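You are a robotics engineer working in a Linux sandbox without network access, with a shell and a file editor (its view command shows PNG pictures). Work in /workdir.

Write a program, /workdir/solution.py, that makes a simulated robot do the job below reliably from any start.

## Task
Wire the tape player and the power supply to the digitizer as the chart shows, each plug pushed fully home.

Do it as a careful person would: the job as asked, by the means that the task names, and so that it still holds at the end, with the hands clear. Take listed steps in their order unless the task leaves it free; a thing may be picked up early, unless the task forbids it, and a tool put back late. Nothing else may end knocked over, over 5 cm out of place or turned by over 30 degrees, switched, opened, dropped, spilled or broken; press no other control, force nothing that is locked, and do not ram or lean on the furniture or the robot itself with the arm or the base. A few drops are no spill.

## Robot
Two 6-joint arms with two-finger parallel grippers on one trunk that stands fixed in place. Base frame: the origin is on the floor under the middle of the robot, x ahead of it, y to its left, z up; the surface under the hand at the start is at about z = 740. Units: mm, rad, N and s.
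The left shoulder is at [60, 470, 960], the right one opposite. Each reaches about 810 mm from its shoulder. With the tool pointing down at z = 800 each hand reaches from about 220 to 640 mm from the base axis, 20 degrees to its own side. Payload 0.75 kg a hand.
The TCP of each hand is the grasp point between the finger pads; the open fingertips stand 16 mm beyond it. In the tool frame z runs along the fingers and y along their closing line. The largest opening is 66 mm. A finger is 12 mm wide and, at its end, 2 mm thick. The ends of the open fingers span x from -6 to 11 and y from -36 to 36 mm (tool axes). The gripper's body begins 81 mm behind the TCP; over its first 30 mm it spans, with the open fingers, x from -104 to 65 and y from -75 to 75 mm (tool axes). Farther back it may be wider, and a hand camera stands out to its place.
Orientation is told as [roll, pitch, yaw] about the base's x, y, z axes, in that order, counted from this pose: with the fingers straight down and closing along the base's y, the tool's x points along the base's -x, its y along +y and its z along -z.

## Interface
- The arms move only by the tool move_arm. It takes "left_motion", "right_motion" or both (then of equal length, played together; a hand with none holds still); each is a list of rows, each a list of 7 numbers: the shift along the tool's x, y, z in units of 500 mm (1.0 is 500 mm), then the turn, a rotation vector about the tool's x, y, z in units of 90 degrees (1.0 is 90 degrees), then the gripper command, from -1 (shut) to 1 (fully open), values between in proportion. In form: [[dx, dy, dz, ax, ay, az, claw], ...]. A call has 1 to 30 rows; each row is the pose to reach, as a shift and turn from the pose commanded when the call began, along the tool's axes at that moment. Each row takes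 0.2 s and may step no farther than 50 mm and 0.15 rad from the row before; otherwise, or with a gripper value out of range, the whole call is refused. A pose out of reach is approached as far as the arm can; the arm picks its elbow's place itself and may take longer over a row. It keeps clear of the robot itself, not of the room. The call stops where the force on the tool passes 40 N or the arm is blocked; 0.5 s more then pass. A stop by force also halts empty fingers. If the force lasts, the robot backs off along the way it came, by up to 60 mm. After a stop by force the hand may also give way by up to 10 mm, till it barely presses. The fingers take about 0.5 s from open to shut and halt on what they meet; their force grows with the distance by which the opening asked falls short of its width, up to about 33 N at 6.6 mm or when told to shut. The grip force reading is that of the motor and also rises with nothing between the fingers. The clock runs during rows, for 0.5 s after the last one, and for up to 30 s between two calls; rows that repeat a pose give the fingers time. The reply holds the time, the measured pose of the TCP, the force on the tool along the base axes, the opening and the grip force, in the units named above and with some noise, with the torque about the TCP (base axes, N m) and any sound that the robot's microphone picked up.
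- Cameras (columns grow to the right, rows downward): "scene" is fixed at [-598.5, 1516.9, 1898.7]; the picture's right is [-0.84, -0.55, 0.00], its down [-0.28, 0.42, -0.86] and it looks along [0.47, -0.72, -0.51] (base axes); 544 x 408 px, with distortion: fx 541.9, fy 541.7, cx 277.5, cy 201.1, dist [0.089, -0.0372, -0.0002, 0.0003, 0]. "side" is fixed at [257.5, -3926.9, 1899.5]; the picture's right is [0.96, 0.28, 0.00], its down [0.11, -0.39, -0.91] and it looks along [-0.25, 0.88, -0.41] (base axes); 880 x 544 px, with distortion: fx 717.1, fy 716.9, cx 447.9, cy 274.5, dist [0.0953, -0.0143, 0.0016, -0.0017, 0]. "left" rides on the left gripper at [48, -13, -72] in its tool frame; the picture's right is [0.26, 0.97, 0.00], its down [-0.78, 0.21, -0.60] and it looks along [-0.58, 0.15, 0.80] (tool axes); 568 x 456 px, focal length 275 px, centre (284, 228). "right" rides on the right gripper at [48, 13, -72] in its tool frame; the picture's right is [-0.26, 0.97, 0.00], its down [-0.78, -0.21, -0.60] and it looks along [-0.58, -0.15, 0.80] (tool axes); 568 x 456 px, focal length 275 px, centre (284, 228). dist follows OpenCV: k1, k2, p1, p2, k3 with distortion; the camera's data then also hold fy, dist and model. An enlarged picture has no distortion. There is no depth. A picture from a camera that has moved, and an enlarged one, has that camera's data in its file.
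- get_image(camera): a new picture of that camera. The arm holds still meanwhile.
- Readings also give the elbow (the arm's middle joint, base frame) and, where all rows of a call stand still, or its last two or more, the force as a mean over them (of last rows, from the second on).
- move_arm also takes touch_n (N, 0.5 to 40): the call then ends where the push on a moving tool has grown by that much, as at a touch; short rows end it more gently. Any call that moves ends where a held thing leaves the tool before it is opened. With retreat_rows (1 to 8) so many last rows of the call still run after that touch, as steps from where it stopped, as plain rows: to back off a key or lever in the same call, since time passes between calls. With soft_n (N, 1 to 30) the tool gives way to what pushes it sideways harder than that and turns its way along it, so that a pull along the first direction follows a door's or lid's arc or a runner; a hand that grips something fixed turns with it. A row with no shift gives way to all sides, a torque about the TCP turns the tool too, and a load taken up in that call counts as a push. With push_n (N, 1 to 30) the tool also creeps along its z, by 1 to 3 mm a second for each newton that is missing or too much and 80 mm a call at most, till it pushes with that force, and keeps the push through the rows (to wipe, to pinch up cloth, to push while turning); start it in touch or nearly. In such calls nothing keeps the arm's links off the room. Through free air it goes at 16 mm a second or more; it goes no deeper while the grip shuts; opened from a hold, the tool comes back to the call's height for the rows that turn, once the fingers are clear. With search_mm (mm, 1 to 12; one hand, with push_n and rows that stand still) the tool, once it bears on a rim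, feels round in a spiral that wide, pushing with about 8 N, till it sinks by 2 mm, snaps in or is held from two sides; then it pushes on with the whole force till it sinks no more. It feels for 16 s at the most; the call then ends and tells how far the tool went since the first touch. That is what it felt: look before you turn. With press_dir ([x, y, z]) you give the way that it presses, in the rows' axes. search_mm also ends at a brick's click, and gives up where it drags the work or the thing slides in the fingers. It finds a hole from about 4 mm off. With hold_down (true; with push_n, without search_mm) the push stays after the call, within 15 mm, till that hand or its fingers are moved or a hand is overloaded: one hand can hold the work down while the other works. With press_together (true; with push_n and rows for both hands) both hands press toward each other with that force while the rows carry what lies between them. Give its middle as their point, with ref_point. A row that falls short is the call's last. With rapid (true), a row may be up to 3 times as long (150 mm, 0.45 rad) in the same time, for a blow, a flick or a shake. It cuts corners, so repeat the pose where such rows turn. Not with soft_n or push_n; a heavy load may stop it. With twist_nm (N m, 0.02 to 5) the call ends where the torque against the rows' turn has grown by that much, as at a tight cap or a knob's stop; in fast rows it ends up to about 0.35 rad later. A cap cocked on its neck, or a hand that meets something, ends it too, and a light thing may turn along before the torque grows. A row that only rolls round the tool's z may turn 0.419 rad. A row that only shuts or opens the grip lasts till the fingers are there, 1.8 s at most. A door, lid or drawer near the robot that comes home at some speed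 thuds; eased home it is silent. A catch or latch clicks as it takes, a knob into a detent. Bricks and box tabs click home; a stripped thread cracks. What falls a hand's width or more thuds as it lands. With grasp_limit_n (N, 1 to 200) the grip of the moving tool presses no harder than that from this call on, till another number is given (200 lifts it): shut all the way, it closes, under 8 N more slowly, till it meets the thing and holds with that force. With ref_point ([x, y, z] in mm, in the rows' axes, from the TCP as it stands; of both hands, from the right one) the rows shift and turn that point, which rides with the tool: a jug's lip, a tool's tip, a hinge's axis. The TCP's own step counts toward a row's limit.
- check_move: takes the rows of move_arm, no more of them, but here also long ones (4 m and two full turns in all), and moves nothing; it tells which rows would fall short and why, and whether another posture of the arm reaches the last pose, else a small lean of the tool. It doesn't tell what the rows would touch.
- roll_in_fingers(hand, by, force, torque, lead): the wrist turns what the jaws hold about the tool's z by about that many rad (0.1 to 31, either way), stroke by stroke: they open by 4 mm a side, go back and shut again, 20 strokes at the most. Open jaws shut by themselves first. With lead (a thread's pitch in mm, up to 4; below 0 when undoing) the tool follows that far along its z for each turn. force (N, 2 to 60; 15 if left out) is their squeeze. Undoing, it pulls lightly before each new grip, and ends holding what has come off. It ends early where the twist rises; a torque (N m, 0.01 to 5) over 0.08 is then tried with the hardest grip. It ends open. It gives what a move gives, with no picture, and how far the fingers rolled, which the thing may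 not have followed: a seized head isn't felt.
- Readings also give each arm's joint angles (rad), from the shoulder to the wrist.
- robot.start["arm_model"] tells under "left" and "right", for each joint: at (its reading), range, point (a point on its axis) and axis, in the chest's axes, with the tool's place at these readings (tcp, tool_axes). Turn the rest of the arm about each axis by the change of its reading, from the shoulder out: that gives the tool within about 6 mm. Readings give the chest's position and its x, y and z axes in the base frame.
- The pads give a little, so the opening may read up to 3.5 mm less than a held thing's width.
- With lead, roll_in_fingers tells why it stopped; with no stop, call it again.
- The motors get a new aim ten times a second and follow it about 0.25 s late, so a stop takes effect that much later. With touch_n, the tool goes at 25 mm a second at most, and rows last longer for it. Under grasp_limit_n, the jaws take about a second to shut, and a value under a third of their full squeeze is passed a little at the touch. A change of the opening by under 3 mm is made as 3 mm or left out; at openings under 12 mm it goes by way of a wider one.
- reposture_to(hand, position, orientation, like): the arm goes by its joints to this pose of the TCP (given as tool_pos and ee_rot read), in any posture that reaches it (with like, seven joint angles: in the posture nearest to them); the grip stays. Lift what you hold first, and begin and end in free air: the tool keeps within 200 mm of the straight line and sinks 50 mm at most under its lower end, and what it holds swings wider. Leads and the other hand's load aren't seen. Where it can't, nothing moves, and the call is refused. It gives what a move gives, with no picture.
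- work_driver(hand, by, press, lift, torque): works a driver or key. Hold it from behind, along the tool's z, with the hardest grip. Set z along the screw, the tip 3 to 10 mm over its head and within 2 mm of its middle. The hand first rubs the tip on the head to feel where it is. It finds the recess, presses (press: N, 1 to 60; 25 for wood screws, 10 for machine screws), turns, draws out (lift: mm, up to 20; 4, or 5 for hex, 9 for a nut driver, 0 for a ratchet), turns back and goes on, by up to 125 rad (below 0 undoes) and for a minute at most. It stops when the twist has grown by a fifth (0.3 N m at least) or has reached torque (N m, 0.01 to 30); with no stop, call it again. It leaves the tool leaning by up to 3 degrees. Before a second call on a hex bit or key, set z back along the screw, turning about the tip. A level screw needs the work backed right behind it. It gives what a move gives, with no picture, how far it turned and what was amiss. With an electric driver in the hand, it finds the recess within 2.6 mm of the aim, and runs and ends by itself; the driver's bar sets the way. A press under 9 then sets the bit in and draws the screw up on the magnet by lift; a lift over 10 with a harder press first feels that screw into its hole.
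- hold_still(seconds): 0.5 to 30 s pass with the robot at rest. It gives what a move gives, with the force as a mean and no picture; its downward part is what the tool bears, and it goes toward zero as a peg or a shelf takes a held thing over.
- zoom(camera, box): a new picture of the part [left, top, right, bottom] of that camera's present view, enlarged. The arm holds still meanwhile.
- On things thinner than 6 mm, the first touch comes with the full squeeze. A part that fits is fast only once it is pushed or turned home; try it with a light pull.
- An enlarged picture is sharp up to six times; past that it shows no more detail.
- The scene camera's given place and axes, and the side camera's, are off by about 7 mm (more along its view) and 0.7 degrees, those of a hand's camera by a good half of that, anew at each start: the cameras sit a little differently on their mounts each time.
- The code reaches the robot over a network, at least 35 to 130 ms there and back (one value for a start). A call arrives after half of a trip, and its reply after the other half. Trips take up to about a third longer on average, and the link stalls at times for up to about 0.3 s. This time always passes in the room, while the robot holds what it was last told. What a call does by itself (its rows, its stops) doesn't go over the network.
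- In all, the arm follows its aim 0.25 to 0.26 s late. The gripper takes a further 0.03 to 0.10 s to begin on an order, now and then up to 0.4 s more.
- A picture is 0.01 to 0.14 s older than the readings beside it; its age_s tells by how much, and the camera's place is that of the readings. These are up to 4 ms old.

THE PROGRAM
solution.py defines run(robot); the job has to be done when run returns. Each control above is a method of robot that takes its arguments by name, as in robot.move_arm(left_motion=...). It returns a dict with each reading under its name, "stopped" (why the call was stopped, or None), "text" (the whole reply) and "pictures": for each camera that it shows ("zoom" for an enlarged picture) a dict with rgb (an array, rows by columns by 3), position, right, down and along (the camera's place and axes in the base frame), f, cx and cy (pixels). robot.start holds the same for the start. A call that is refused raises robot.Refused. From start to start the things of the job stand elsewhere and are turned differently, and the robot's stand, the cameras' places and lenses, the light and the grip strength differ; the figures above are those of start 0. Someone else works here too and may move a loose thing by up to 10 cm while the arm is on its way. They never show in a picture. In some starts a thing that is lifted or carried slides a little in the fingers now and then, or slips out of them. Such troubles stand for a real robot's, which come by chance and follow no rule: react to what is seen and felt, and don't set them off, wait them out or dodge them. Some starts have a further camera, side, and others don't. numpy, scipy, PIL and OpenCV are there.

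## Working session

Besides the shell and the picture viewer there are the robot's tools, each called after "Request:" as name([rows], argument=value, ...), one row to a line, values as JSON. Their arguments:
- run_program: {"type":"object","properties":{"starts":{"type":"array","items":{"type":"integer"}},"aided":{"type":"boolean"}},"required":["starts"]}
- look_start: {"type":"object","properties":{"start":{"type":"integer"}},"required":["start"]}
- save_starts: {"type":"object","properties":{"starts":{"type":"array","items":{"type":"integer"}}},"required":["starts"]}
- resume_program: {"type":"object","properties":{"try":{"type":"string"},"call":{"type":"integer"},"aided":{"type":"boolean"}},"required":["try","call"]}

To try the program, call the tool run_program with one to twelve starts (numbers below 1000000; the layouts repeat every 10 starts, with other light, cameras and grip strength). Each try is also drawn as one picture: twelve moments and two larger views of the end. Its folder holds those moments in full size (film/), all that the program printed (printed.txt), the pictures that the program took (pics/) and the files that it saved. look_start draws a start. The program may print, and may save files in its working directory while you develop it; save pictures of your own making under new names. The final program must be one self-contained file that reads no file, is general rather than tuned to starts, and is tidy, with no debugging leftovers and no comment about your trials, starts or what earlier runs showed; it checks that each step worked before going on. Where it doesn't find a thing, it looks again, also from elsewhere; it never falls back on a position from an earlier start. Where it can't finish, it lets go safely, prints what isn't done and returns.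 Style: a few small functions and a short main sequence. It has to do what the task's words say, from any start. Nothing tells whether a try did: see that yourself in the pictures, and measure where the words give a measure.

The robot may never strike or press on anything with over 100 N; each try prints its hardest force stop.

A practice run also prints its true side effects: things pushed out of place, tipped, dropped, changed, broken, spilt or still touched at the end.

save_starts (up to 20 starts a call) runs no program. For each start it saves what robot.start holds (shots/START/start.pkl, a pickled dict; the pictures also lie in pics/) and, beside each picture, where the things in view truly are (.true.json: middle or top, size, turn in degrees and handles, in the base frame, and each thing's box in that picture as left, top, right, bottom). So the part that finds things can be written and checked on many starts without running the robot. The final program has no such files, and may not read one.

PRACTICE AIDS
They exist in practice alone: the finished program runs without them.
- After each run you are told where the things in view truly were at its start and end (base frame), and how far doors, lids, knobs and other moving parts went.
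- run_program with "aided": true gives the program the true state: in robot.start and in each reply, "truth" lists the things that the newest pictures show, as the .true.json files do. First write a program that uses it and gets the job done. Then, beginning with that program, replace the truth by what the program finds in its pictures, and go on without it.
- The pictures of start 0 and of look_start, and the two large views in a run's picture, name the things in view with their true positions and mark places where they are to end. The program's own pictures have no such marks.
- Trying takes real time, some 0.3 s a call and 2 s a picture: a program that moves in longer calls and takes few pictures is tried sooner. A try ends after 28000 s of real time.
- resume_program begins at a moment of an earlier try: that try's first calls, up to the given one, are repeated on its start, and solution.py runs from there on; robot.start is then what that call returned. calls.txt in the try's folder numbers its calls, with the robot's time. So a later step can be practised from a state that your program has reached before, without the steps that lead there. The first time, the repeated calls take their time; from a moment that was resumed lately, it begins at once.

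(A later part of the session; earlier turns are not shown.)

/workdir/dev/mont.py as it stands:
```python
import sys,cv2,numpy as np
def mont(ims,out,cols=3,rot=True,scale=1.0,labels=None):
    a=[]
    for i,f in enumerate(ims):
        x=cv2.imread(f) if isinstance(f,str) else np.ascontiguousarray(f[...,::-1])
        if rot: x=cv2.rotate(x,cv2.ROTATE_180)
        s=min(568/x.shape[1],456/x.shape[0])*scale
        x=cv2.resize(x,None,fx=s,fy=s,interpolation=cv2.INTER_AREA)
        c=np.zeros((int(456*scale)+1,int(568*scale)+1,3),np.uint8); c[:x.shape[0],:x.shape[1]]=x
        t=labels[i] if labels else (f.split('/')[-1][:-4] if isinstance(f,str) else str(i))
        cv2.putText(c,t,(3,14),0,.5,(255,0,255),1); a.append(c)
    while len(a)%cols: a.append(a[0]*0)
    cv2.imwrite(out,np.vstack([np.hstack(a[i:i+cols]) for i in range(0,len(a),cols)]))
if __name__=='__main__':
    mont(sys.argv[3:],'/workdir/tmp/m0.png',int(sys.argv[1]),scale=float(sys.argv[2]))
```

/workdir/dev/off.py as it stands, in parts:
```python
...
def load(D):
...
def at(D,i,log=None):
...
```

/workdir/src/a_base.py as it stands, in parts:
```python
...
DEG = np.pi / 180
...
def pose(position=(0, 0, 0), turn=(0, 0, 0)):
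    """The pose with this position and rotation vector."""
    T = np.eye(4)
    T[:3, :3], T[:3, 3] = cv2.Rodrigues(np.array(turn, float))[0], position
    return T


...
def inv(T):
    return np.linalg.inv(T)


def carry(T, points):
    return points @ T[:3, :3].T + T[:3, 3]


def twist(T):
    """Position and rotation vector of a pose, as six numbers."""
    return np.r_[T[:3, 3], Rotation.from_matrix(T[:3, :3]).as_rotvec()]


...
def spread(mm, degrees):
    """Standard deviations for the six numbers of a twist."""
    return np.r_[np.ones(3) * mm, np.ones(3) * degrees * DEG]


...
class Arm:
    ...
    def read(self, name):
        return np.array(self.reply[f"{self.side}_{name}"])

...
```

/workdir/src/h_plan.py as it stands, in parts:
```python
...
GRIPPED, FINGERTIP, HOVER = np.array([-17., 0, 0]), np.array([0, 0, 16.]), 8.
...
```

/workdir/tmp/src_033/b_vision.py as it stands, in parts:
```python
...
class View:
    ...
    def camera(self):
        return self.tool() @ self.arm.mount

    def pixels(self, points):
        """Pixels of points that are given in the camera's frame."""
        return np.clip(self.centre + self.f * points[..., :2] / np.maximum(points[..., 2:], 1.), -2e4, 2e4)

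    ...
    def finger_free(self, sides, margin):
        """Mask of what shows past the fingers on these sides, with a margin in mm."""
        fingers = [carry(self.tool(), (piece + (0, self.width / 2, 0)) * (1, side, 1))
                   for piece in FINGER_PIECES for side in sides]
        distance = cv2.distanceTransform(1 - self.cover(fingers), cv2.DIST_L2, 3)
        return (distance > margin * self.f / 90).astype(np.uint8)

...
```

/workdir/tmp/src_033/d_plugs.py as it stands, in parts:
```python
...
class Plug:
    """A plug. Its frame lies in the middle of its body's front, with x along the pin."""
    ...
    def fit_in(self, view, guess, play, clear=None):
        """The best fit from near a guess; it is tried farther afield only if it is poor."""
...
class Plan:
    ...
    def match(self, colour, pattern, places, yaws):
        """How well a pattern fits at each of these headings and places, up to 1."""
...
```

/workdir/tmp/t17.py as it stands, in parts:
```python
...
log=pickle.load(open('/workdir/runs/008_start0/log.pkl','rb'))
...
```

```bash
cd /workdir && cat dev/hook.py dev/ed.py dev/nn.py dev/ang.py dev/fits.py dev/short.py dev/boxes.py; ls runs | tail -12
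```

```text
# ======== development hooks
import pickle as _pickle, traceback as _tb, zlib as _zlib, time as _time
np.set_printoptions(precision=1, suppress=True, linewidth=220, legacy="1.25")
_LOG, _FITS, _NOTES, _CELLS = [], [], [], []


def note(*a, fit=None, quiet=False):
    def f(x):
        if isinstance(x, (float, np.floating)): return round(float(x), 2)
        if isinstance(x, (list, tuple)): return type(x)(f(y) for y in x)
        return x
    if fit is not None and fit.count: _FITS.append((len(_LOG) - 1, fit.relative, fit.points, fit.good))
    if not quiet: _NOTES.append(" ".join([f"[{len(_LOG) - 1}]"] + [" ".join(str(f(x)).replace("array", "").split()) for x in a]))


class _Spy:
    def __init__(self, robot):
        self._r, self.start, self.Refused = robot, robot.start, robot.Refused
        _LOG.append(("start", {}, robot.start))

    def __getattr__(self, name):
        def call(**k):
            o = getattr(self._r, name)(**k)
            c = _CELLS[-1] if _CELLS else None
            kept = dict(o, pictures={n: dict(p, rgb=cv2.imencode(".jpg", p["rgb"][..., ::-1], [cv2.IMWRITE_JPEG_QUALITY, 97, cv2.IMWRITE_JPEG_SAMPLING_FACTOR, cv2.IMWRITE_JPEG_SAMPLING_FACTOR_444])[1]) for n, p in (o.get("pictures") or {}).items()})
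            _LOG.append((name, k, kept, c and dict(arms=[(a.offset.copy(), a.mount.copy(), a.aim.copy()) for a in c.arms], sag=[a.sag.copy() for a in c.arms], table=c.table, stand=c.arms[0].stand.copy(), boxes=[None if b.frame is None else b.frame.copy() for b in c.boxes], filled=[set(b.filled) for b in c.boxes], plugs=[(p.colour, p.frame, (p.crowded, p.covered)) for p in c.plugs])))
            if o.get("stopped"): note("!!", name, o.get("stopped"))
            if o.get("heard"): note("heard", o.get("heard"))
            return o
        return call


_cell_init = Cell.__init__
def _init(self, robot):
    _cell_init(self, robot); _CELLS.append(self)
Cell.__init__ = _init
_run = run


def run(robot):
    try:
        _run(_Spy(robot))
    except Exception:
        _NOTES.append(_tb.format_exc()); raise
    finally:
        _pickle.dump(_LOG, open("log.pkl", "wb")); _pickle.dump(_FITS, open("fits.pkl", "wb"))
        open("notes.txt", "w").write("\n".join(_NOTES) + f"\ncpu {_time.process_time():.0f} s, {sum(e[0] in ('zoom', 'get_image') for e in _LOG)} pictures\n")
def sub(f,a,b):
    s=open(f).read(); assert s.count(a)==1,(f,a,s.count(a)); open(f,'w').write(s.replace(a,b))
def cut(f,a,b,new):
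    s=open(f).read(); i=s.index(a); j=s.index(b,i) if b else len(s); open(f,'w').write(s[:i]+new+s[j:])
A,B,C,D_,F,G,H,I,Z=['/workdir/src/'+x+'.py' for x in('a_base','b_vision','c_boxes','d_plugs','f_cell','g_survey','h_plan','i_act','z_main')]
"compact notes: nn.py RUNDIR [from [to]]"
import sys,re
L=open(sys.argv[1]+'/notes.txt').read().split('\n'); a=int(sys.argv[2]) if len(sys.argv)>2 else 0; b=int(sys.argv[3]) if len(sys.argv)>3 else 1e9
out=[];cur=''
for l in L:
    m=re.match(r'\[(\d+)\] (\S+)(.*)',l)
    if not m: out.append(cur); cur=l[:150]; continue
    i,k,r=int(m[1]),m[2],m[3]
    if not a<=i<=b or k in('saw','STEP'): continue
    num=lambda s:[float(x) for x in re.findall(r'-?\d+\.?\d*(?:e-?\d+)?',s)]
    if k=='tip':
        v=num(r); cur+=f' {v[0]:.1f}'+(f'({v[1]:.0f},{v[2]:.0f})' if max(abs(v[1]),abs(v[2]))>1.3 and v[0]>-6 else '')+(f'<{v[5]:.0f}>' if abs(v[5])>1.6 else '')
    elif k=='push': v=num(r); cur+=f' p{v[0]:.0f}'+(f'd{v[1]:.0f}' if v[1] else '')+f':{v[2]:.1f}'+(f'({v[3]:.0f},{v[4]:.0f})' if max(abs(v[3]),abs(v[4]))>2 else '')
    elif k=='heard': cur+=r.upper()
    elif k=='back': v=num(r); cur+=f' back{v[0]:.0f}@{v[1]:.0f}'
    elif k=='held': v=num(r); cur+=f' h{v[2]:.1f}'
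    elif k=='steady': v=num(r); cur+=f' STEADY{r.split()[0][0]}({v[0]:.0f},{v[1]:.0f},{v[2]:.0f};F{v[5]:.0f})'
    elif k=='roll': cur+=f' roll{num(r)[0]:.0f}'
    elif k=='find':
        v=num(r); cur+=' find'+(f'({v[0]:.0f},{v[1]},{v[2]},d={v[3]:.0f},{v[4]:.0f})' if v[1]<.7 or max(abs(v[3]),abs(v[4]))>3 else '')
    elif k=='gap': v=num(r); cur+=f' gap[{r.split()[0][:3]} {re.search("red|white|yellow|black",r)[0][0]}]{-v[4]:.1f}'+(f'q{v[3]}' if v[3]<.7 else '')
    elif k in('JOB','PULL','calibration','TRIAL'): out.append(cur); cur=f'[{i}] {k} '+re.sub(r'(\d)\.\d*',r'\1',r.replace('746.7','')).strip()
    else: cur+=f' |[{i}] {k}{r[:70]}|'
out.append(cur); print('\n'.join(o for o in out if o))
"ang.py RUNDIR from to: depth and angles (pitch,yaw) of plug relative to jack at each look"
exec(open('/workdir/dev/off.py').read())
D=sys.argv[1]; F=pickle.load(open(D+'/fits.pkl','rb')); a,b=int(sys.argv[2]),int(sys.argv[3])
N=[l for l in open(D+'/notes.txt').read().split('\n') if re.match(r'\[\d+\] (tip|push|JOB|heard|AGAIN)',l)]
out=''
for l in N:
    i=int(re.match(r'\[(\d+)',l)[1])
    if not a<=i<=b: continue
    k=l.split()[1]
    if k=='tip':
        f=[x for x in F if x[0]==i]
        R=inv(f[-1][1])@f[-2][1]; x=R[:3,0]; v=[float(x) for x in re.findall(r'-?\d+\.?\d*',l)][1:4]
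        out+=f' {v[0]:.1f}[{v[1]:.1f},{v[2]:.1f}|{np.degrees(x[1]):.1f},{np.degrees(x[2]):.1f}]'
    elif k=='push': out+=' P'+l.split()[2][:2]
    elif k=='heard': out+=' SNAP'
    else: out+='\n'+l[:50]+'\n'
print(out)
# fits.py run_dir first last [cols scale] : pictures of the log with the logged fits drawn
exec(open('/workdir/dev/off.py').read())
D='/workdir/runs/'+sys.argv[1]; log=pickle.load(open(D+'/log.pkl','rb')); F=pickle.load(open(D+'/fits.pkl','rb'))
want=eval('['+sys.argv[2]+']'); want=[j for w in want for j in (w if isinstance(w,range) else [w])]
ims=[];lab=[]
for i in want:
    if i>=len(log) or log[i][0] not in('zoom','get_image'): continue
    p=pic(log[i][2]); im=cv2.resize((255*(p['rgb']/255.)**.75).astype(np.uint8),None,fx=2,fy=2)
    for j,rel,pts,good in F:
        if j!=i: continue
        c=carry(rel,pts); px=np.array([p['cx'],p['cy']])+p['f']*c[:,:2]/c[:,2:]
        for u,g in zip(px,good): cv2.circle(im,tuple(np.round(u*8-2).astype(int)),10,(0,255,0) if g else (255,0,255),-1,cv2.LINE_AA,2)
    ims.append(im); lab.append(str(i))
mont(ims,'/workdir/tmp/m0.png',int(sys.argv[3]) if len(sys.argv)>3 else 4,scale=float(sys.argv[4]) if len(sys.argv)>4 else .8,labels=lab)
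"short.py RUNDIRS: calls that fell short or were stopped"
import sys,pickle,re
for D in sys.argv[1:]:
    log=pickle.load(open(D+'/log.pkl','rb')); out=[]
    for i,e in enumerate(log[1:],1):
        t=e[2].get('text','')
        if e[2].get('stopped') or 'out of reach' in t:
            m=[l for l in t.split('\n') if 'reach' in l or 'stop' in l.lower()]
            out.append(f"  {i} {e[0]} {[k[0] for k in e[1] if 'motion' in k]} "+' '.join(m)[:170])
    print(D,len(log),'calls',len(out),'short'); print('\n'.join(out[:6]))
"boxes.py RUNDIRS : true moves of the boxes by call (aided runs)"
import sys,pickle,numpy as np
for D in sys.argv[1:]:
    log=pickle.load(open(D+'/log.pkl','rb')); last={}; first={}; out=[]
    for i,e in enumerate(log):
        for t in e[2].get('truth') or []:
            n=t['name']
            if n in('digitizer','tape player','power supply','wiring chart'):
                s=np.r_[t['centre'][:2],t['yaw']]; first.setdefault(n,s)
                if n in last and np.abs(s-last[n][0]).max()>2.5: out.append(f"{n[:3]}[{last[n][1]}-{i}]{(s-last[n][0]).astype(int).tolist()}".replace(' ',''))
                if n not in last or np.abs(s-last[n][0]).max()>2.5: last[n]=[s,i]
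                last[n][1]=i
    print(D[5:],' '.join(out),'| net',{n[:3]:(last[n][0]-first[n]).astype(int).tolist() for n in last if np.abs(last[n][0]-first[n]).max()})
033_start8
033_start9
034_start20
034_start21
034_start22
034_start23
034_start24
034_start25
034_start26
034_start27
034_start28
034_start29
```

```bash
cd /workdir && python3 dev/fits.py 034_start23 "870,882,887,892,900" 3 .6; python3 dev/nn.py runs/034_start23 860 905 | cut -c1-200
```

```text
 find roll0 -12.6 -4.7 -0.6(1,-3) -0.3(1,-2) -0.9 -0.8(1,-2) -0.5(1,-2) h0.6 -6.8 h0.6 -3.6(-1,3) h0.6 -0.7(-0,4) h0.5 -2.7 h0.6 -0.1(1,-2) h0.5 0.3 h0.6 -1.2 h0.6 0.7(1,-2)
cpu 222 s, 615 pictures
```

View /workdir/tmp/m0.png

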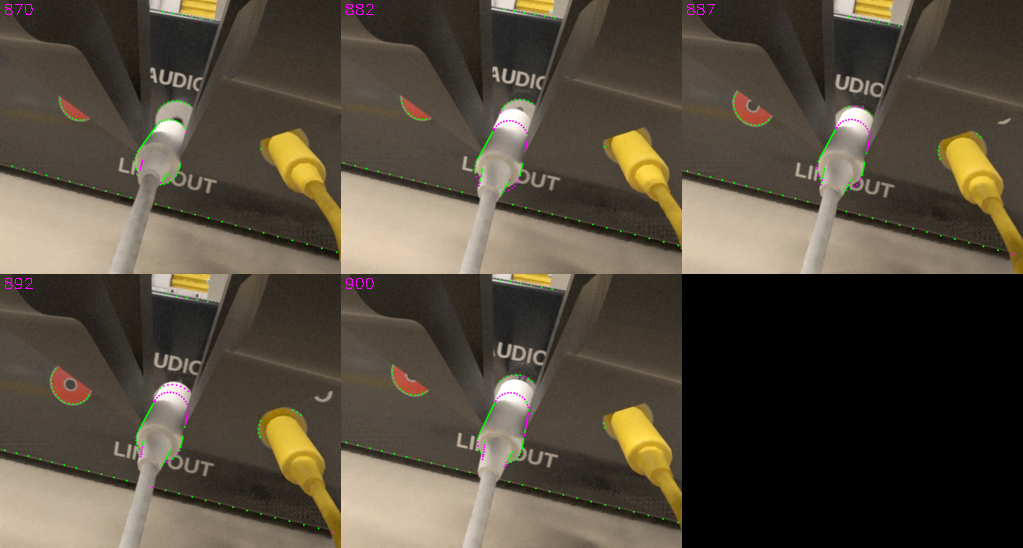

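```bash
cd /workdir && cat dev/off.py; awk -F'[][]' '$2>=860 && $2<=905' runs/034_start23/notes.txt | cut -c1-170
```

```text
"offline helpers: load the program and logged views"
import glob,pickle,sys,types,os,time
sys.path.insert(0,'/workdir/dev')
exec('\n'.join(open(f).read() for f in sorted(glob.glob('/workdir/src/*.py'))))
from mont import mont
def note(*a,**k):
    if VERB: print(*a)
VERB=False
def pic(o):
    p=dict(list(o['pictures'].values())[0])
    if p['rgb'].ndim<3: p['rgb']=np.ascontiguousarray(cv2.imdecode(p['rgb'],1)[...,::-1])
    return p
np.set_printoptions(precision=2,suppress=True,linewidth=200)
def load(D):
    D=D if '/' in D else glob.glob(f'/workdir/runs/{D}_*')[0]
    log=pickle.load(open(D+'/log.pkl','rb')); rob=types.SimpleNamespace(start=log[0][2])
    arms=[Arm(rob,s) for s in ('left','right')]; V=[]
    for i,(n,k,o,*rest) in enumerate(log[1:]):
        if 'left_tool_pos' in o:
            for a in arms: a.reply=o
        if n in('get_image','zoom') and k['camera'] in ('left','right'):
            a=arms[k['camera']=='right']; v=View(a,pic(o)); v.i=i+1; v.truth=o.get('truth'); v.zoom=n=='zoom'; v.tag=rest; V.append(v)
    return log,arms,V
def draw(v,fits=(),mask=True,s=2):
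    im=cv2.resize(v.rgb,None,fx=s,fy=s,interpolation=cv2.INTER_CUBIC)
    if mask: cv2.drawContours(im,cv2.findContours(cv2.resize(v.clear,None,fx=s,fy=s),cv2.RETR_LIST,cv2.CHAIN_APPROX_NONE)[0],-1,(0,255,255),1)
    for f in fits:
        if not f.count: continue
        for p,g in zip(v.pixels(carry(f.relative,f.points)),f.good): cv2.circle(im,tuple(np.round((p+.5)*s*4-2).astype(int)),6,(0,255,0) if g else (255,0,255),-1,cv2.LINE_AA,2)
    return im
import json,re
def restore(log,arms,i=-1):
    st=log[i][3]; boxes=make_boxes()
    for a,(o,m,_) in zip(arms,st['arms']): a.offset,a.mount,a.stand=o,m,st.get('stand',np.eye(4))
    for b,f in zip(boxes,st['boxes']): b.frame=f
    return st['table'],boxes
def all_truth(log):
    T=[]
    for e in log:
        for t in e[2].get('truth') or []:
            if not any(u['name']==t['name'] and np.linalg.norm(np.subtract(u['centre'],t['centre']))<3 for u in T): T.append(t)
    return T

def at(D,i,log=None):
    "cell as it was at call i, and the view of that call"
    log=log or pickle.load(open(D+'/log.pkl','rb')); cell=Cell(types.SimpleNamespace(start=log[0][2])); st=log[i][3]
    for a,(o,m,aim) in zip(cell.arms,st['arms']): a.offset,a.mount,a.stand,a.aim=o,m,st['stand'],aim; a.reply=[e[2] for e in log[:i+1] if 'left_tool_pos' in e[2]][-1]
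    for b,f,fl in zip(cell.boxes,st['boxes'],st['filled']): b.frame,b.filled=f,set(fl)
    cell.table=st['table']
    for c,f,cr in st['plugs']: cell.plugs.append(Plug(c,f)); cell.plugs[-1].crowded,cell.plugs[-1].covered=cr if isinstance(cr,tuple) else (False,False)
    return cell,(View(cell.arms[log[i][1]['camera']=='right'],pic(log[i][2])) if log[i][0] in('zoom','get_image') else None)
[862] find tape player 259 0.89 0.6 [-0.1 -0.2 -0.1 0.1 0. 0.2]
[862] roll 0.0
[865] tip [-12.6 -1.2 -0.9] 47 0.98 [-0.9 0.1 0.1 -1.1]
[870] tip [-4.7 0. -1.2] 51 1.0 [ 0.6 -0.1 -0.7 -0. ]
[872] tip [-0.6 1. -2.7] 53 0.98 [0.1 0.2 0.3 0. ]
[874] tip [-0.3 1. -2.2] 53 1.0 [-0.1 -0.2 0.1 -0.1]
[876] tip [-0.9 0.6 -1.1] 56 1.0 [0.2 0.1 0.3 0.2]
[878] tip [-0.8 0.6 -1.6] 55 1.0 [ 0.3 0. -0. -0. ]
[880] tip [-0.5 0.8 -2.3] 52 1.0 [-0.2 -0. -0.1 -0.1]
[882] held 11.3 44 0.55 [-1.5 0.1 -0.1 -0. -0.8 0.3]
[882] tip [-6.8 1.6 -0.8] 50 0.98 [-0.7 -0.4 0.2 0.1]
[887] held 11.3 47 0.57 [ 0.1 0. -0. 0. -0.2 0.1]
[887] tip [-3.6 -1. 2.6] 56 0.93 [ 0.5 0.4 -0.2 -0.2]
[892] held 11.3 48 0.57 [ 1.3 0. 0.1 0. -0.2 0.1]
[892] tip [-0.7 -0.2 4. ] 55 0.86 [ 0.1 0.1 -0.3 0. ]
[896] held 11.3 45 0.54 [ 0.5 -0. 0.1 -0. 0.1 0. ]
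[896] tip [-2.7 -0.1 1. ] 55 1.0 [-0. -0.1 -0.2 0.1]
[898] held 11.6 51 0.58 [-0.8 0.2 0.5 -0. -0.6 0.5]
[898] tip [-0.1 0.6 -2.3] 53 1.0 [0.2 0. 0.4 0.1]
[900] held 11.6 47 0.53 [ 0.6 0.1 0. 0. -0.7 0.3]
[900] tip [ 0.3 0.5 -0.6] 54 0.98 [ 0.1 0.1 -0.1 0.1]
[902] held 11.6 50 0.56 [-1.5 0.1 -0.4 0. -0.6 -0.1]
[902] tip [-1.2 0.6 -1.1] 55 0.98 [0.2 0.1 0.1 0.1]
[904] held 11.6 51 0.57 [ 1.7 -0. 0.3 0. 0.2 0.2]
[904] tip [ 0.7 0.8 -1.9] 51 1.0 [-0.2 -0.3 0.3 0. ]
```

```bash
cd /workdir && cat > tmp/t20.py <<'E'
exec(open('/workdir/dev/off.py').read())
D='/workdir/runs/034_start23'; log=pickle.load(open(D+'/log.pkl','rb')); F=pickle.load(open(D+'/fits.pkl','rb'))
rel=[f for f in F if f[0]==880][0][1]
for i in (880,882,887,892,900):
    cell,v=at(D,i,log); p=Plug('white',None); g=v.camera()@rel; clear=v.finger_free([np.sign(v.arm.mount[1,3])],.2)
    for play in (spread((.7,.3,.5),(.2,1,.5)),spread((2,.7,1.5),(.5,4,1.5)),spread((3,.7,1.5),(.5,4,1.5))):
        f=p.fit_in(v,g,play,clear); print(i,f.count,round(f.quality,2),twist(inv(g)@f.pose())/spread(1,1))
E
python3 tmp/t20.py; cat tmp/t17.py; python3 tmp/t17.py
```

```text
880 44 0.55 [ 0.3   0.12  0.07  0.   -0.65  0.26]
880 51 0.58 [ 0.49  0.52 -1.    0.01  1.6   1.17]
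880 52 0.59 [ 0.45  0.64 -1.37  0.01  2.49  1.45]
882 46 0.57 [-1.53  0.14 -0.07 -0.   -0.86  0.25]
882 48 0.62 [-1.28 -0.22  1.16  0.   -4.13 -0.64]
882 47 0.61 [-1.31 -0.22  1.2  -0.   -4.18 -0.65]
887 48 0.63 [-0.03 -0.07  0.24  0.   -0.56 -0.2 ]
887 48 0.55 [ 0.85  0.37 -0.47  0.    0.03  0.8 ]
887 48 0.56 [-4.72  0.35 -0.7  -0.    0.43  0.95]
892 48 0.57 [-0.05  0.17 -0.08 -0.   -0.69  0.32]
892 54 0.6 [ 0.33  0.79 -1.85  0.    2.77  1.6 ]
892 54 0.6 [ 0.35  0.78 -1.8   0.    2.64  1.57]
900 48 0.53 [ 0.43  0.54  0.19 -0.   -1.51  1.2 ]
900 48 0.52 [-1.9   0.13  1.63  0.   -5.89  0.16]
900 48 0.51 [-1.73  0.14  1.67 -0.   -6.18  0.15]
exec(open('/workdir/dev/off.py').read())
L=pickle.load(open('/workdir/tmp/layouts.pkl','rb'))
log=pickle.load(open('/workdir/runs/008_start0/log.pkl','rb'))
for s,T in L.items():
    cell=Cell(types.SimpleNamespace(start=log[0][2])); t0=time.time()
    for b in cell.boxes:
        t=[t for t in T if t['name']==b.name][0]; b.frame=level((*t['centre'][:2],740),(t['yaw']+90)*DEG)@pose((-b.depth/2,0,0))
    out=''
    for box,colour in [(cell.digitizer,c) for c in cell.digitizer.jacks]+[(cell.supply,'black')]:
        box.filled={colour}; out+=f' | {box.name[0]}{colour[0]}'
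        for arm,w in grips_in_jack(cell,box,colour).items():
            o=way_to_steady(cell,arm,w.q,box,colour); h=cell.other(arm)
            out+=f' {arm.side[0]}{w.cost:.0f}:'+('-' if not o else '(%d,%d)'%tuple(carry(inv(box.frame)@h.tool_at(o[1]),FINGERTIP)[:2].round()))
        box.filled=set()
    print(s,out,round(time.time()-t0),flush=True)
0  | dy r0:- l0:(55,-51) | dw l1:(55,-102) r0:(55,102) | dr l1:(55,-51) r0:(55,51) | db l6:(55,-102) r0:(25,51) | pb r1:- 7
1  | dy l0:(55,0) r0:- | dw l1:(55,-51) r0:- | dr l4:(55,-51) r0:(25,102) | db r0:(25,51) | pb r1:- 5
2  | dy l1:(55,51) r0:- | dw l1:(25,0) r0:- | dr l1:(55,-51) r0:(25,102) | db l4:(55,-102) r0:(25,51) | pb r0:- 5
3  | dy l1:(55,51) r1:- | dw l1:(55,0) r0:- | dr l1:(55,-51) r0:(25,102) | db l1:(25,-102) r0:(25,51) | pb l3:(55,0) r0:- 8
4  | dy l1:(55,51) r0:- | dw l1:(25,0) r0:- | dr l2:(55,-51) r0:(25,102) | db l5:(55,-102) r0:(25,51) | pb r1:- 5
5  | dy l2:(55,51) r1:- | dw l1:(55,0) r0:- | dr l2:(55,0) r0:- | db l3:(55,-102) r0:- | pb r0:- 5
6  | dy l1:(55,0) r0:- | dw l2:(55,-51) r0:(55,102) | dr l4:(55,-51) r0:(25,102) | db r0:(25,51) | pb r0:- 5
7  | dy r0:- l0:(55,0) | dw l1:(25,-51) r0:(55,102) | dr l3:(55,-51) r0:(25,102) | db r0:(25,51) | pb r1:- 5
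8  | dy r0:- | dw r0:- | dr r0:- | db r0:- | pb r1:- 0
9  | dy r0:- l0:(55,0) | dw l1:(55,0) r0:- | dr l2:(55,-51) r0:(25,102) | db r0:(25,51) | pb r1:- 4
```

```bash
cd /workdir && sed -i 's/if i>=len(log) or/if i>=len(log) or/' dev/fits.py && cat > tmp/t21.py <<'E'
exec(open('/workdir/dev/off.py').read())
D='/workdir/runs/034_start23'; log=pickle.load(open(D+'/log.pkl','rb')); F=pickle.load(open(D+'/fits.pkl','rb'))
ims=[];lab=[]
for i in (865,870,872,874,876,878,880,882):
    cell,v=at(D,i,log); f=[f for f in F if f[0]==i][0]
    im=cv2.resize((255*(v.rgb/255.)**.75).astype(np.uint8),None,fx=2,fy=2)
    for u,g in zip(v.pixels(carry(f[1],f[2])),f[3]): cv2.circle(im,tuple(np.round(u*8+2).astype(int)),7,(0,255,0) if g else (255,0,255),-1,cv2.LINE_AA,2)
    ims.append(im[280:760,380:740]); lab.append(str(i)); print(i,twist(v.arm.mount@f[1])[:3],f[3].mean(),v.width)
mont(ims,'/workdir/tmp/m0.png',4,scale=1,labels=lab)
E
python3 tmp/t21.py
```

```text
865 [-7.11  0.47 27.86] 0.8405797101449275 11.2
870 [-7.04  0.46 27.75] 0.855072463768116 11.3
872 [-6.55  0.68 27.35] 0.6901408450704225 11.3
874 [-6.6   0.76 27.5 ] 0.6805555555555556 11.3
876 [-6.45  0.77 27.25] 0.7083333333333334 11.3
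878 [-6.33  0.78 26.96] 0.7083333333333334 11.3
880 [-6.56  0.95 26.89] 0.618421052631579 11.3
882 [-5.38  1.03 25.96] 0.55 11.3
```

View /workdir/tmp/m0.png

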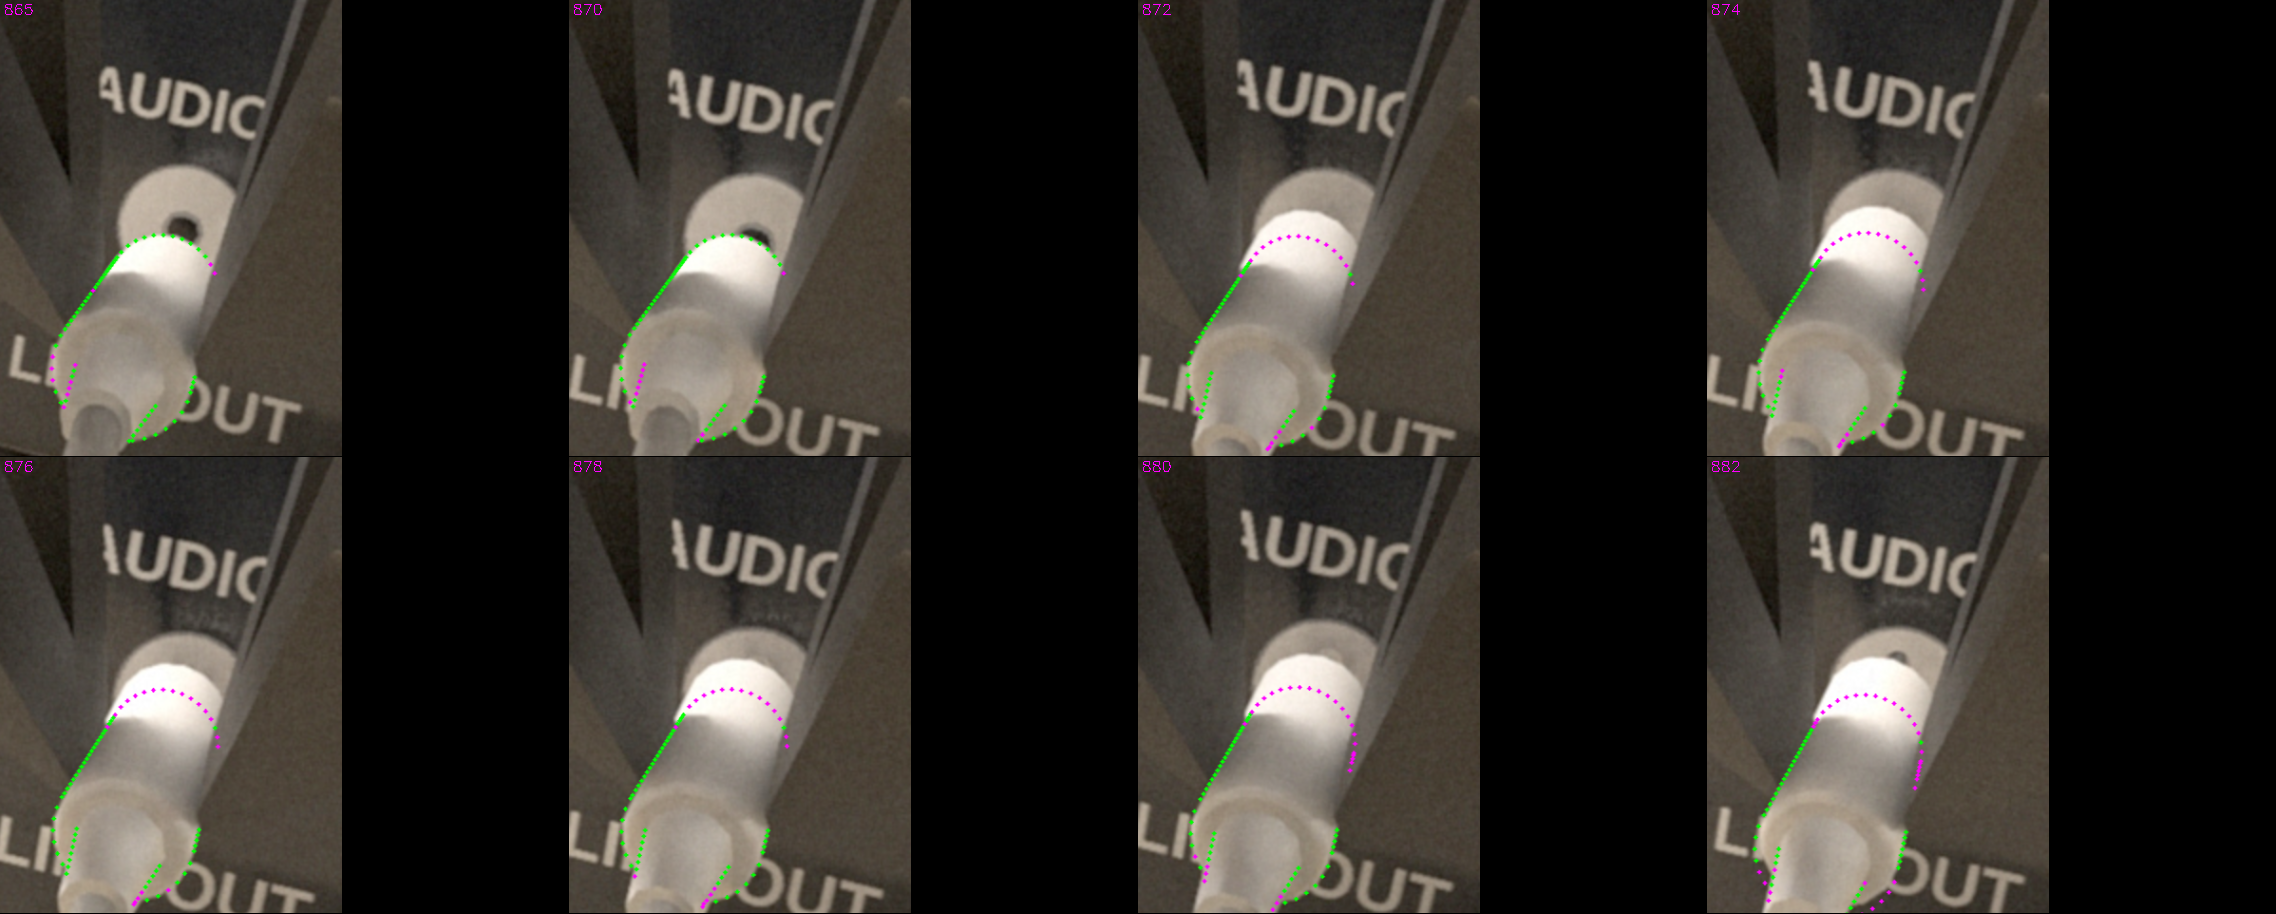

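```bash
cd /workdir && cp -r src tmp/src_034 && cat > tmp/t20.py <<'E'
exec(open('/workdir/dev/off.py').read())
D='/workdir/runs/034_start23'; log=pickle.load(open(D+'/log.pkl','rb')); F=pickle.load(open(D+'/fits.pkl','rb'))
rel=[f for f in F if f[0]==870][0][1]
for i in (872,880,882,887,900):
    cell,v=at(D,i,log); p=Plug('white',None); g=v.camera()@rel; clear=v.finger_free([np.sign(v.arm.mount[1,3])],.2)
    for a in (0,-6,-12,-18,6):
        f=p.fit_in(v,g@pose(GRIPPED,(0,a*DEG,0))@pose(-GRIPPED),spread((2,.7,1.5),(.5,4,1.5)),clear); print(i,a,f.count,round(f.quality,2),twist(pose(-GRIPPED)@inv(g)@f.pose()@pose(GRIPPED))/spread(1,1))
E
python3 tmp/t20.py
cat > tmp/t22.py <<'E'
"distribution of held-fit qualities"
import glob,pickle,numpy as np,re
for D in sorted(glob.glob('/workdir/runs/034_*')):
    F=pickle.load(open(D+'/fits.pkl','rb')); N=open(D+'/notes.txt').read(); tips=[int(x) for x in re.findall(r'\[(\d+)\] tip',N)]
    q=[(i,[f for f in F if f[0]==i][0][3].mean()) for i in tips]
    print(D[-7:],len(q),np.percentile([x[1] for x in q],[2,10,25,50]).round(2),[i for i,x in q if x<.75][:40])
E
python3 tmp/t22.py
```

```text
872 0 62 0.84 [-0.42 -0.02  0.66  0.   -9.19 -0.02]
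872 -6 62 0.84 [-0.41 -0.01  0.65  0.   -9.23 -0.03]
872 -12 61 0.82 [-0.37 -0.01  0.64  0.   -9.3  -0.03]
872 -18 62 0.84 [-0.57 -0.03  0.71  0.01 -9.19 -0.04]
872 6 50 0.7 [-0.85  0.07 -0.32  0.05  0.18  1.01]
880 0 46 0.52 [ 0.31  0.27 -0.37 -0.01 -7.28  1.52]
880 -6 69 0.82 [  0.22   0.07   0.44   0.01 -14.4   -0.19]
880 -12 71 0.85 [  0.17   0.06   0.45   0.02 -14.4   -0.2 ]
880 -18 64 0.81 [ -0.08   0.03   0.55   0.03 -14.23  -0.18]
880 6 48 0.56 [-0.69  0.25 -0.76  0.13 -0.53  2.42]
882 0 47 0.61 [-2.3   0.04 -0.47 -0.   -6.29  0.67]
882 -6 67 0.8 [ -0.07   0.04   0.58   0.   -14.43  -0.03]
882 -12 69 0.82 [ -0.03   0.04   0.56   0.   -14.49  -0.04]
882 -18 63 0.8 [ -0.26   0.02   0.65   0.   -14.28  -0.03]
882 6 50 0.57 [-2.42  0.24 -1.07  0.12 -0.85  2.32]
887 0 46 0.66 [-0.92  0.03 -0.12 -0.   -4.36  0.67]
887 -6 64 0.81 [ -0.27  -0.03   0.71   0.01 -14.28  -0.24]
887 -12 68 0.81 [ -0.13  -0.01   0.65   0.03 -14.48  -0.29]
887 -18 69 0.82 [ -0.35  -0.04   0.72   0.05 -14.42  -0.31]
887 6 58 0.65 [-0.51  0.42 -1.31  0.18  2.47  3.33]
900 0 49 0.54 [-0.28  0.31 -0.57 -0.01 -4.96  2.56]
900 -6 50 0.53 [  0.08   0.28  -0.13  -0.11 -10.29   2.04]
900 -12 75 0.84 [ -0.69  -0.02   1.16   0.02 -20.14  -0.2 ]
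900 -18 78 0.88 [ -0.74  -0.02   1.16   0.03 -20.19  -0.21]
900 6 62 0.68 [-0.7   0.53 -1.46  0.24  3.07  4.64]
start20 47 [0.73 0.79 0.81 0.87] [343, 351]
start21 96 [0.64 0.68 0.75 0.8 ] [116, 118, 120, 127, 164, 166, 173, 177, 187, 189, 298, 321, 323, 370, 376, 403, 532, 536, 538, 540, 542, 575, 577, 689, 693]
start22 56 [0.82 0.85 0.86 0.88] []
start23 270 [0.48 0.57 0.62 0.7 ] [105, 110, 113, 115, 117, 119, 125, 127, 128, 133, 135, 137, 139, 141, 143, 144, 148, 150, 152, 154, 156, 157, 160, 162, 164, 169, 171, 173, 175, 177, 213, 217, 219, 221, 223, 229, 231, 233, 289, 366]
start24 125 [0.69 0.75 0.79 0.84] [206, 345, 472, 475, 486, 529, 535, 537, 538, 546, 548, 550]
start25 124 [0.42 0.5  0.74 0.8 ] [314, 319, 354, 356, 371, 373, 376, 378, 380, 382, 384, 386, 391, 393, 395, 397, 399, 401, 403, 406, 408, 410, 412, 414, 416, 418, 420, 608, 633, 672, 749, 757, 859, 879]
start26 78 [0.67 0.7  0.76 0.8 ] [196, 241, 249, 332, 334, 375, 432, 453, 481, 483, 517, 519, 521, 523]
start27 60 [0.62 0.69 0.74 0.78] [122, 124, 128, 136, 203, 208, 210, 212, 218, 220, 228, 230, 232, 234, 236, 238, 279, 281, 412, 416]
start28 148 [0.6  0.74 0.77 0.82] [196, 207, 209, 211, 222, 236, 238, 251, 253, 256, 261, 267, 301, 348, 350, 468, 703, 1078, 1264, 1389, 1391]
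start29 59 [0.7  0.71 0.78 0.83] [93, 105, 219, 221, 223, 229, 312, 352, 354, 413, 415]
```

```bash
cd /workdir && cat > tmp/t23.py <<'E'
"re-fit held plugs with pivot guesses"
exec(open('/workdir/dev/off.py').read())
for D in sys.argv[1:]:
    log=pickle.load(open(D+'/log.pkl','rb')); F=pickle.load(open(D+'/fits.pkl','rb')); out='';col=None;t0=time.time();n=0
    for l in open(D+'/notes.txt').read().split('\n'):
        m=re.match(r'\[(\d+)\] (JOB|AGAIN|tip) (\S+)',l)
        if not m: continue
        i=int(m[1])
        if m[2]!='tip': col=m[3]; continue
        f0=[f for f in F if f[0]==i][0]; cell,v=at(D,i,log); p=Plug(col,None); g=v.camera()@f0[1]; clear=v.finger_free([np.sign(v.arm.mount[1,3])],.2)
        best=None
        for a in (0,-9,9):
            f=p.fit_in(v,g@pose(GRIPPED,(0,a*DEG,0))@pose(-GRIPPED),spread((2,.7,1.5),(.5,4,1.5)),clear)
            if best is None or f.count>best.count: best=f
            if best.quality>.8: break
        d=twist(pose(-GRIPPED)@inv(g)@best.pose()@pose(GRIPPED))/spread(1,1); n+=1
        if abs(d[4])>1.5 or abs(d[0])>1 or abs(d[5])>1.5: out+=f' {i}{col[0]}:{f0[3].sum()}>{best.count}({d[0]:.0f},{d[4]:.0f},{d[5]:.0f})'
    print(D[-7:],n,round((time.time()-t0)/n,2),out,flush=True)
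E
(python3 tmp/t23.py runs/034_start2{0,1,2,3} > tmp/o1.txt & python3 tmp/t23.py runs/034_start2{4,5,6,7,8,9} > tmp/o2.txt; wait); cat tmp/o1.txt tmp/o2.txt
```

```text
start20 47 0.22  163b:60>63(1,-5,1) 220w:71>69(-1,2,-0) 385w:68>78(1,4,2) 488r:60>66(1,-8,1)
start21 96 0.38  118b:56>54(1,-1,0) 180w:59>59(3,6,-2) 185w:58>59(0,-3,1) 323r:66>67(0,7,-2) 354r:72>74(0,6,-2) 356r:74>74(0,7,-2) 403r:58>65(1,4,-2) 532b:53>55(-1,-2,-1) 540b:59>60(-2,2,-0) 542b:58>59(1,-2,0) 575y:68>68(-1,2,0) 598w:77>81(1,-2,-0) 603w:79>75(0,-2,-0) 610w:71>68(-0,4,1)
start22 56 0.11 
start23 270 0.56  105b:56>57(-3,6,2) 110b:59>63(-4,8,2) 113b:55>63(-2,6,2) 127b:63>65(-2,5,2) 128b:58>66(-2,4,2) 133b:58>62(-2,5,2) 143b:64>69(-1,3,2) 144b:63>62(-2,4,2) 148b:54>54(1,0,0) 152b:59>62(-3,4,2) 154b:63>67(-3,1,-1) 156b:61>60(-3,5,2) 162b:62>61(-3,1,-1) 169b:59>62(-1,1,-0) 171b:60>59(1,-1,0) 173b:52>59(-5,9,3) 175b:56>55(-1,0,0) 217w:58>56(-0,6,2) 221w:61>65(-2,13,3) 223w:61>63(-1,-9,1) 229w:65>65(-1,12,2) 233w:67>68(-1,12,2) 383y:67>65(-1,1,-0) 440y:70>76(2,-2,-0) 455y:68>74(2,-3,-0) 573b:59>61(1,-1,2) 581b:59>57(-0,-3,0) 583b:56>58(0,-11,-0) 584b:54>54(0,-7,-0) 589b:57>58(-0,-8,-0) 594b:48>56(-0,-8,-2) 599b:54>54(-1,-2,0) 601b:54>59(-1,-9,-0) 603b:54>59(1,-17,-1) 605b:49>57(1,-4,-0) 612b:56>55(1,-8,-0) 617b:51>52(1,-9,-1) 619b:52>55(1,-9,-1) 621b:53>56(0,-4,-0) 625b:58>54(1,-3,-0) 627b:51>56(1,-9,-1) 629b:57>55(1,-11,-1) 631b:56>55(0,-8,-0) 633b:54>59(2,-21,-1) 638b:55>56(-1,-2,-0) 643b:57>55(-1,-2,-0) 648b:59>59(0,-7,-0) 653b:58>58(-0,-2,-0) 658b:55>59(0,3,-0) 663b:57>54(1,2,0) 665b:55>56(1,-13,-1) 667b:56>56(0,-3,-0) 668b:57>55(0,5,-0) 669b:55>56(2,-13,-1) 670b:54>58(0,5,-0) 671b:56>58(1,-3,-0) 672b:56>57(1,-3,-0) 673b:55>58(2,-13,-1) 735b:61>60(-1,2,-1) 872w:49>62(0,-8,-1) 874w:49>62(0,-8,-1) 876w:51>62(0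,-8,-1) 878w:51>63(1,-10,-1) 880w:47>64(1,-12,-1) 882w:44>63(2,-11,-2) 887w:47>69(2,-11,-2) 892w:48>69(1,-11,-2) 896w:45>71(0,-11,-2) 898w:51>58(2,-2,1) 900w:47>66(2,-13,-2) 902w:50>63(2,8,2) 904w:51>75(0,-16,-3) 906w:56>60(2,8,2) 908w:58>61(2,8,2) 911w:52>60(2,9,2) 922w:59>61(1,-3,0) 924w:59>63(-0,-3,-0) 926w:61>63(0,-2,-1) 930w:66>65(2,1,1) 965w:61>65(-0,2,1) 977w:45>65(0,-7,-0) 979w:42>62(-0,-6,-0) 981w:43>66(0,-7,-0) 983w:42>67(0,-8,-0) 985w:44>71(0,-7,-1) 987w:44>63(1,-8,-0) 990w:43>63(1,-8,-0) 992w:39>68(3,-16,0) 994w:40>72(-0,-15,-1) 996w:40>69(3,-15,-0) 998w:45>60(-3,5,2) 1000w:42>60(-0,9,3) 1002w:41>59(0,8,3) 1007w:43>71(0,-15,-1) 1012w:46>74(0,-15,-1) 1017w:41>71(0,-16,-1) 1019w:41>58(-2,5,2) 1021w:39>56(-2,2,1) 1023w:39>58(-3,4,1) 1026w:37>56(-3,3,1) 1028w:53>61(-0,2,0) 1035w:59>61(-2,7,1) 1137r:42>66(1,-12,-1) 1139r:45>69(1,-11,-1) 1144r:67>70(-0,-10,-3) 1154r:63>64(-1,3,0) 1158r:64>64(1,-6,-0) 1160r:64>70(-3,-0,-1) 1168r:61>66(0,-2,-0) 1170r:59>64(3,2,2) 1174r:60>66(2,3,2) 1176r:68>66(0,-2,-0) 1544b:62>58(0,-2,1) 1546b:58>56(1,-5,1) 1571b:60>68(-0,7,3) 1573b:63>70(-1,6,3) 1579b:60>66(-0,5,2) 1581b:52>61(-1,6,3) 1587b:59>64(2,-9,1) 1592b:58>58(-2,8,3) 1594b:54>59(3,-14,1) 1596b:62>61(-2,6,3) 1598b:59>61(-1,7,3) 1602b:65>63(-1,1,-0) 1624y:53>52(-4,15,1) 1626y:48>51(2,16,1)
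start24 125 0.29  239w:59>64(0,6,4) 243w:62>66(-1,6,4) 249w:65>65(-1,1,0) 252w:64>64(-1,1,1) 329w:59>69(-1,6,4) 331w:58>70(-0,6,4) 332w:57>59(-2,1,1) 335w:59>65(-1,6,4) 337w:58>65(-1,6,4) 341w:61>63(0,6,4) 345w:55>65(0,6,4) 347w:58>64(-0,6,4) 348w:60>65(-0,5,4) 351w:61>66(-1,7,4) 353w:57>61(-1,7,4) 355w:60>60(-1,1,0) 362w:58>67(1,6,4) 366w:61>61(2,-1,-1) 439r:64>65(-1,2,-0) 472b:45>46(-2,1,-0) 486b:50>56(1,0,0) 535b:50>58(-1,-5,1) 537b:55>60(-1,-3,0) 538b:55>61(-0,-2,0) 550b:42>45(0,-7,1)
start25 124 0.46  313r:50>53(3,-15,0) 314r:48>53(3,-15,0) 343r:54>51(1,-12,0) 347r:59>53(-1,1,1) 371r:32>52(1,-7,2) 373r:40>57(-1,6,3) 376r:38>55(-2,7,3) 378r:34>51(0,-12,-0) 380r:31>52(0,-14,-0) 382r:30>55(-0,-14,-0) 384r:35>52(0,-10,2) 386r:38>44(-0,-11,2) 391r:37>44(-2,-0,1) 393r:36>45(-1,-7,2) 395r:38>50(4,-3,2) 399r:28>46(-0,-4,1) 401r:29>47(-1,-7,1) 403r:30>50(4,-12,1) 406r:31>44(-1,-7,1) 408r:29>53(-1,-7,1) 410r:37>48(-0,-6,0) 412r:39>49(-1,-7,0) 414r:41>53(0,-9,0) 418r:42>48(-1,-8,0) 420r:43>50(-1,-8,0) 580b:56>55(1,-2,1) 672b:42>56(-1,5,-1) 859r:60>68(3,-4,-1)
start26 78 0.42  247b:55>62(-0,4,-2) 249b:48>61(-0,1,-2) 251b:60>60(-0,2,-1) 322r:69>69(1,-2,0) 436y:77>78(-1,9,2) 453y:69>76(1,6,2) 483w:72>73(-0,7,2) 521r:69>72(-0,-4,-1)
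start27 60 0.47  136b:50>62(-0,2,-0) 208w:75>73(1,-2,0) 234w:68>72(0,8,-3) 238w:71>72(-0,8,-3) 279r:72>71(-2,12,-4) 281r:68>70(-1,13,-3) 416r:63>67(-1,12,5)
start28 148 0.33  196b:41>52(0,-4,-1) 209b:43>56(-0,-4,0) 222b:48>55(-0,-4,0) 253b:50>57(-0,-2,0) 301b:47>58(-0,-3,1) 348b:37>58(-3,-6,1) 350b:35>61(-3,-7,1) 375b:63>61(0,-3,0) 377b:62>62(0,-4,1) 402b:63>67(-0,-3,1) 475w:72>71(-1,2,-0) 603b:63>62(1,-3,0) 609b:60>65(0,-4,1) 662b:68>68(0,-2,0) 695b:56>59(2,-4,1) 699b:55>61(1,-7,2) 701b:60>64(1,-2,0) 703b:53>58(1,-5,1) 707b:59>64(0,-6,1) 724b:63>66(1,-2,0) 730b:61>62(1,-3,1) 732b:60>60(0,-2,0) 734b:58>57(0,-3,0) 736b:60>67(0,-4,1) 755b:67>65(0,-2,0) 757b:65>68(0,-2,0) 759b:63>69(-0,-3,1) 761b:64>71(-0,-2,0) 1082b:53>56(1,-2,0) 1264b:44>47(1,-1,0)
start29 59 0.37  95b:53>54(0,-2,0) 317b:54>54(0,-2,1) 354y:73>78(1,2,2)
```

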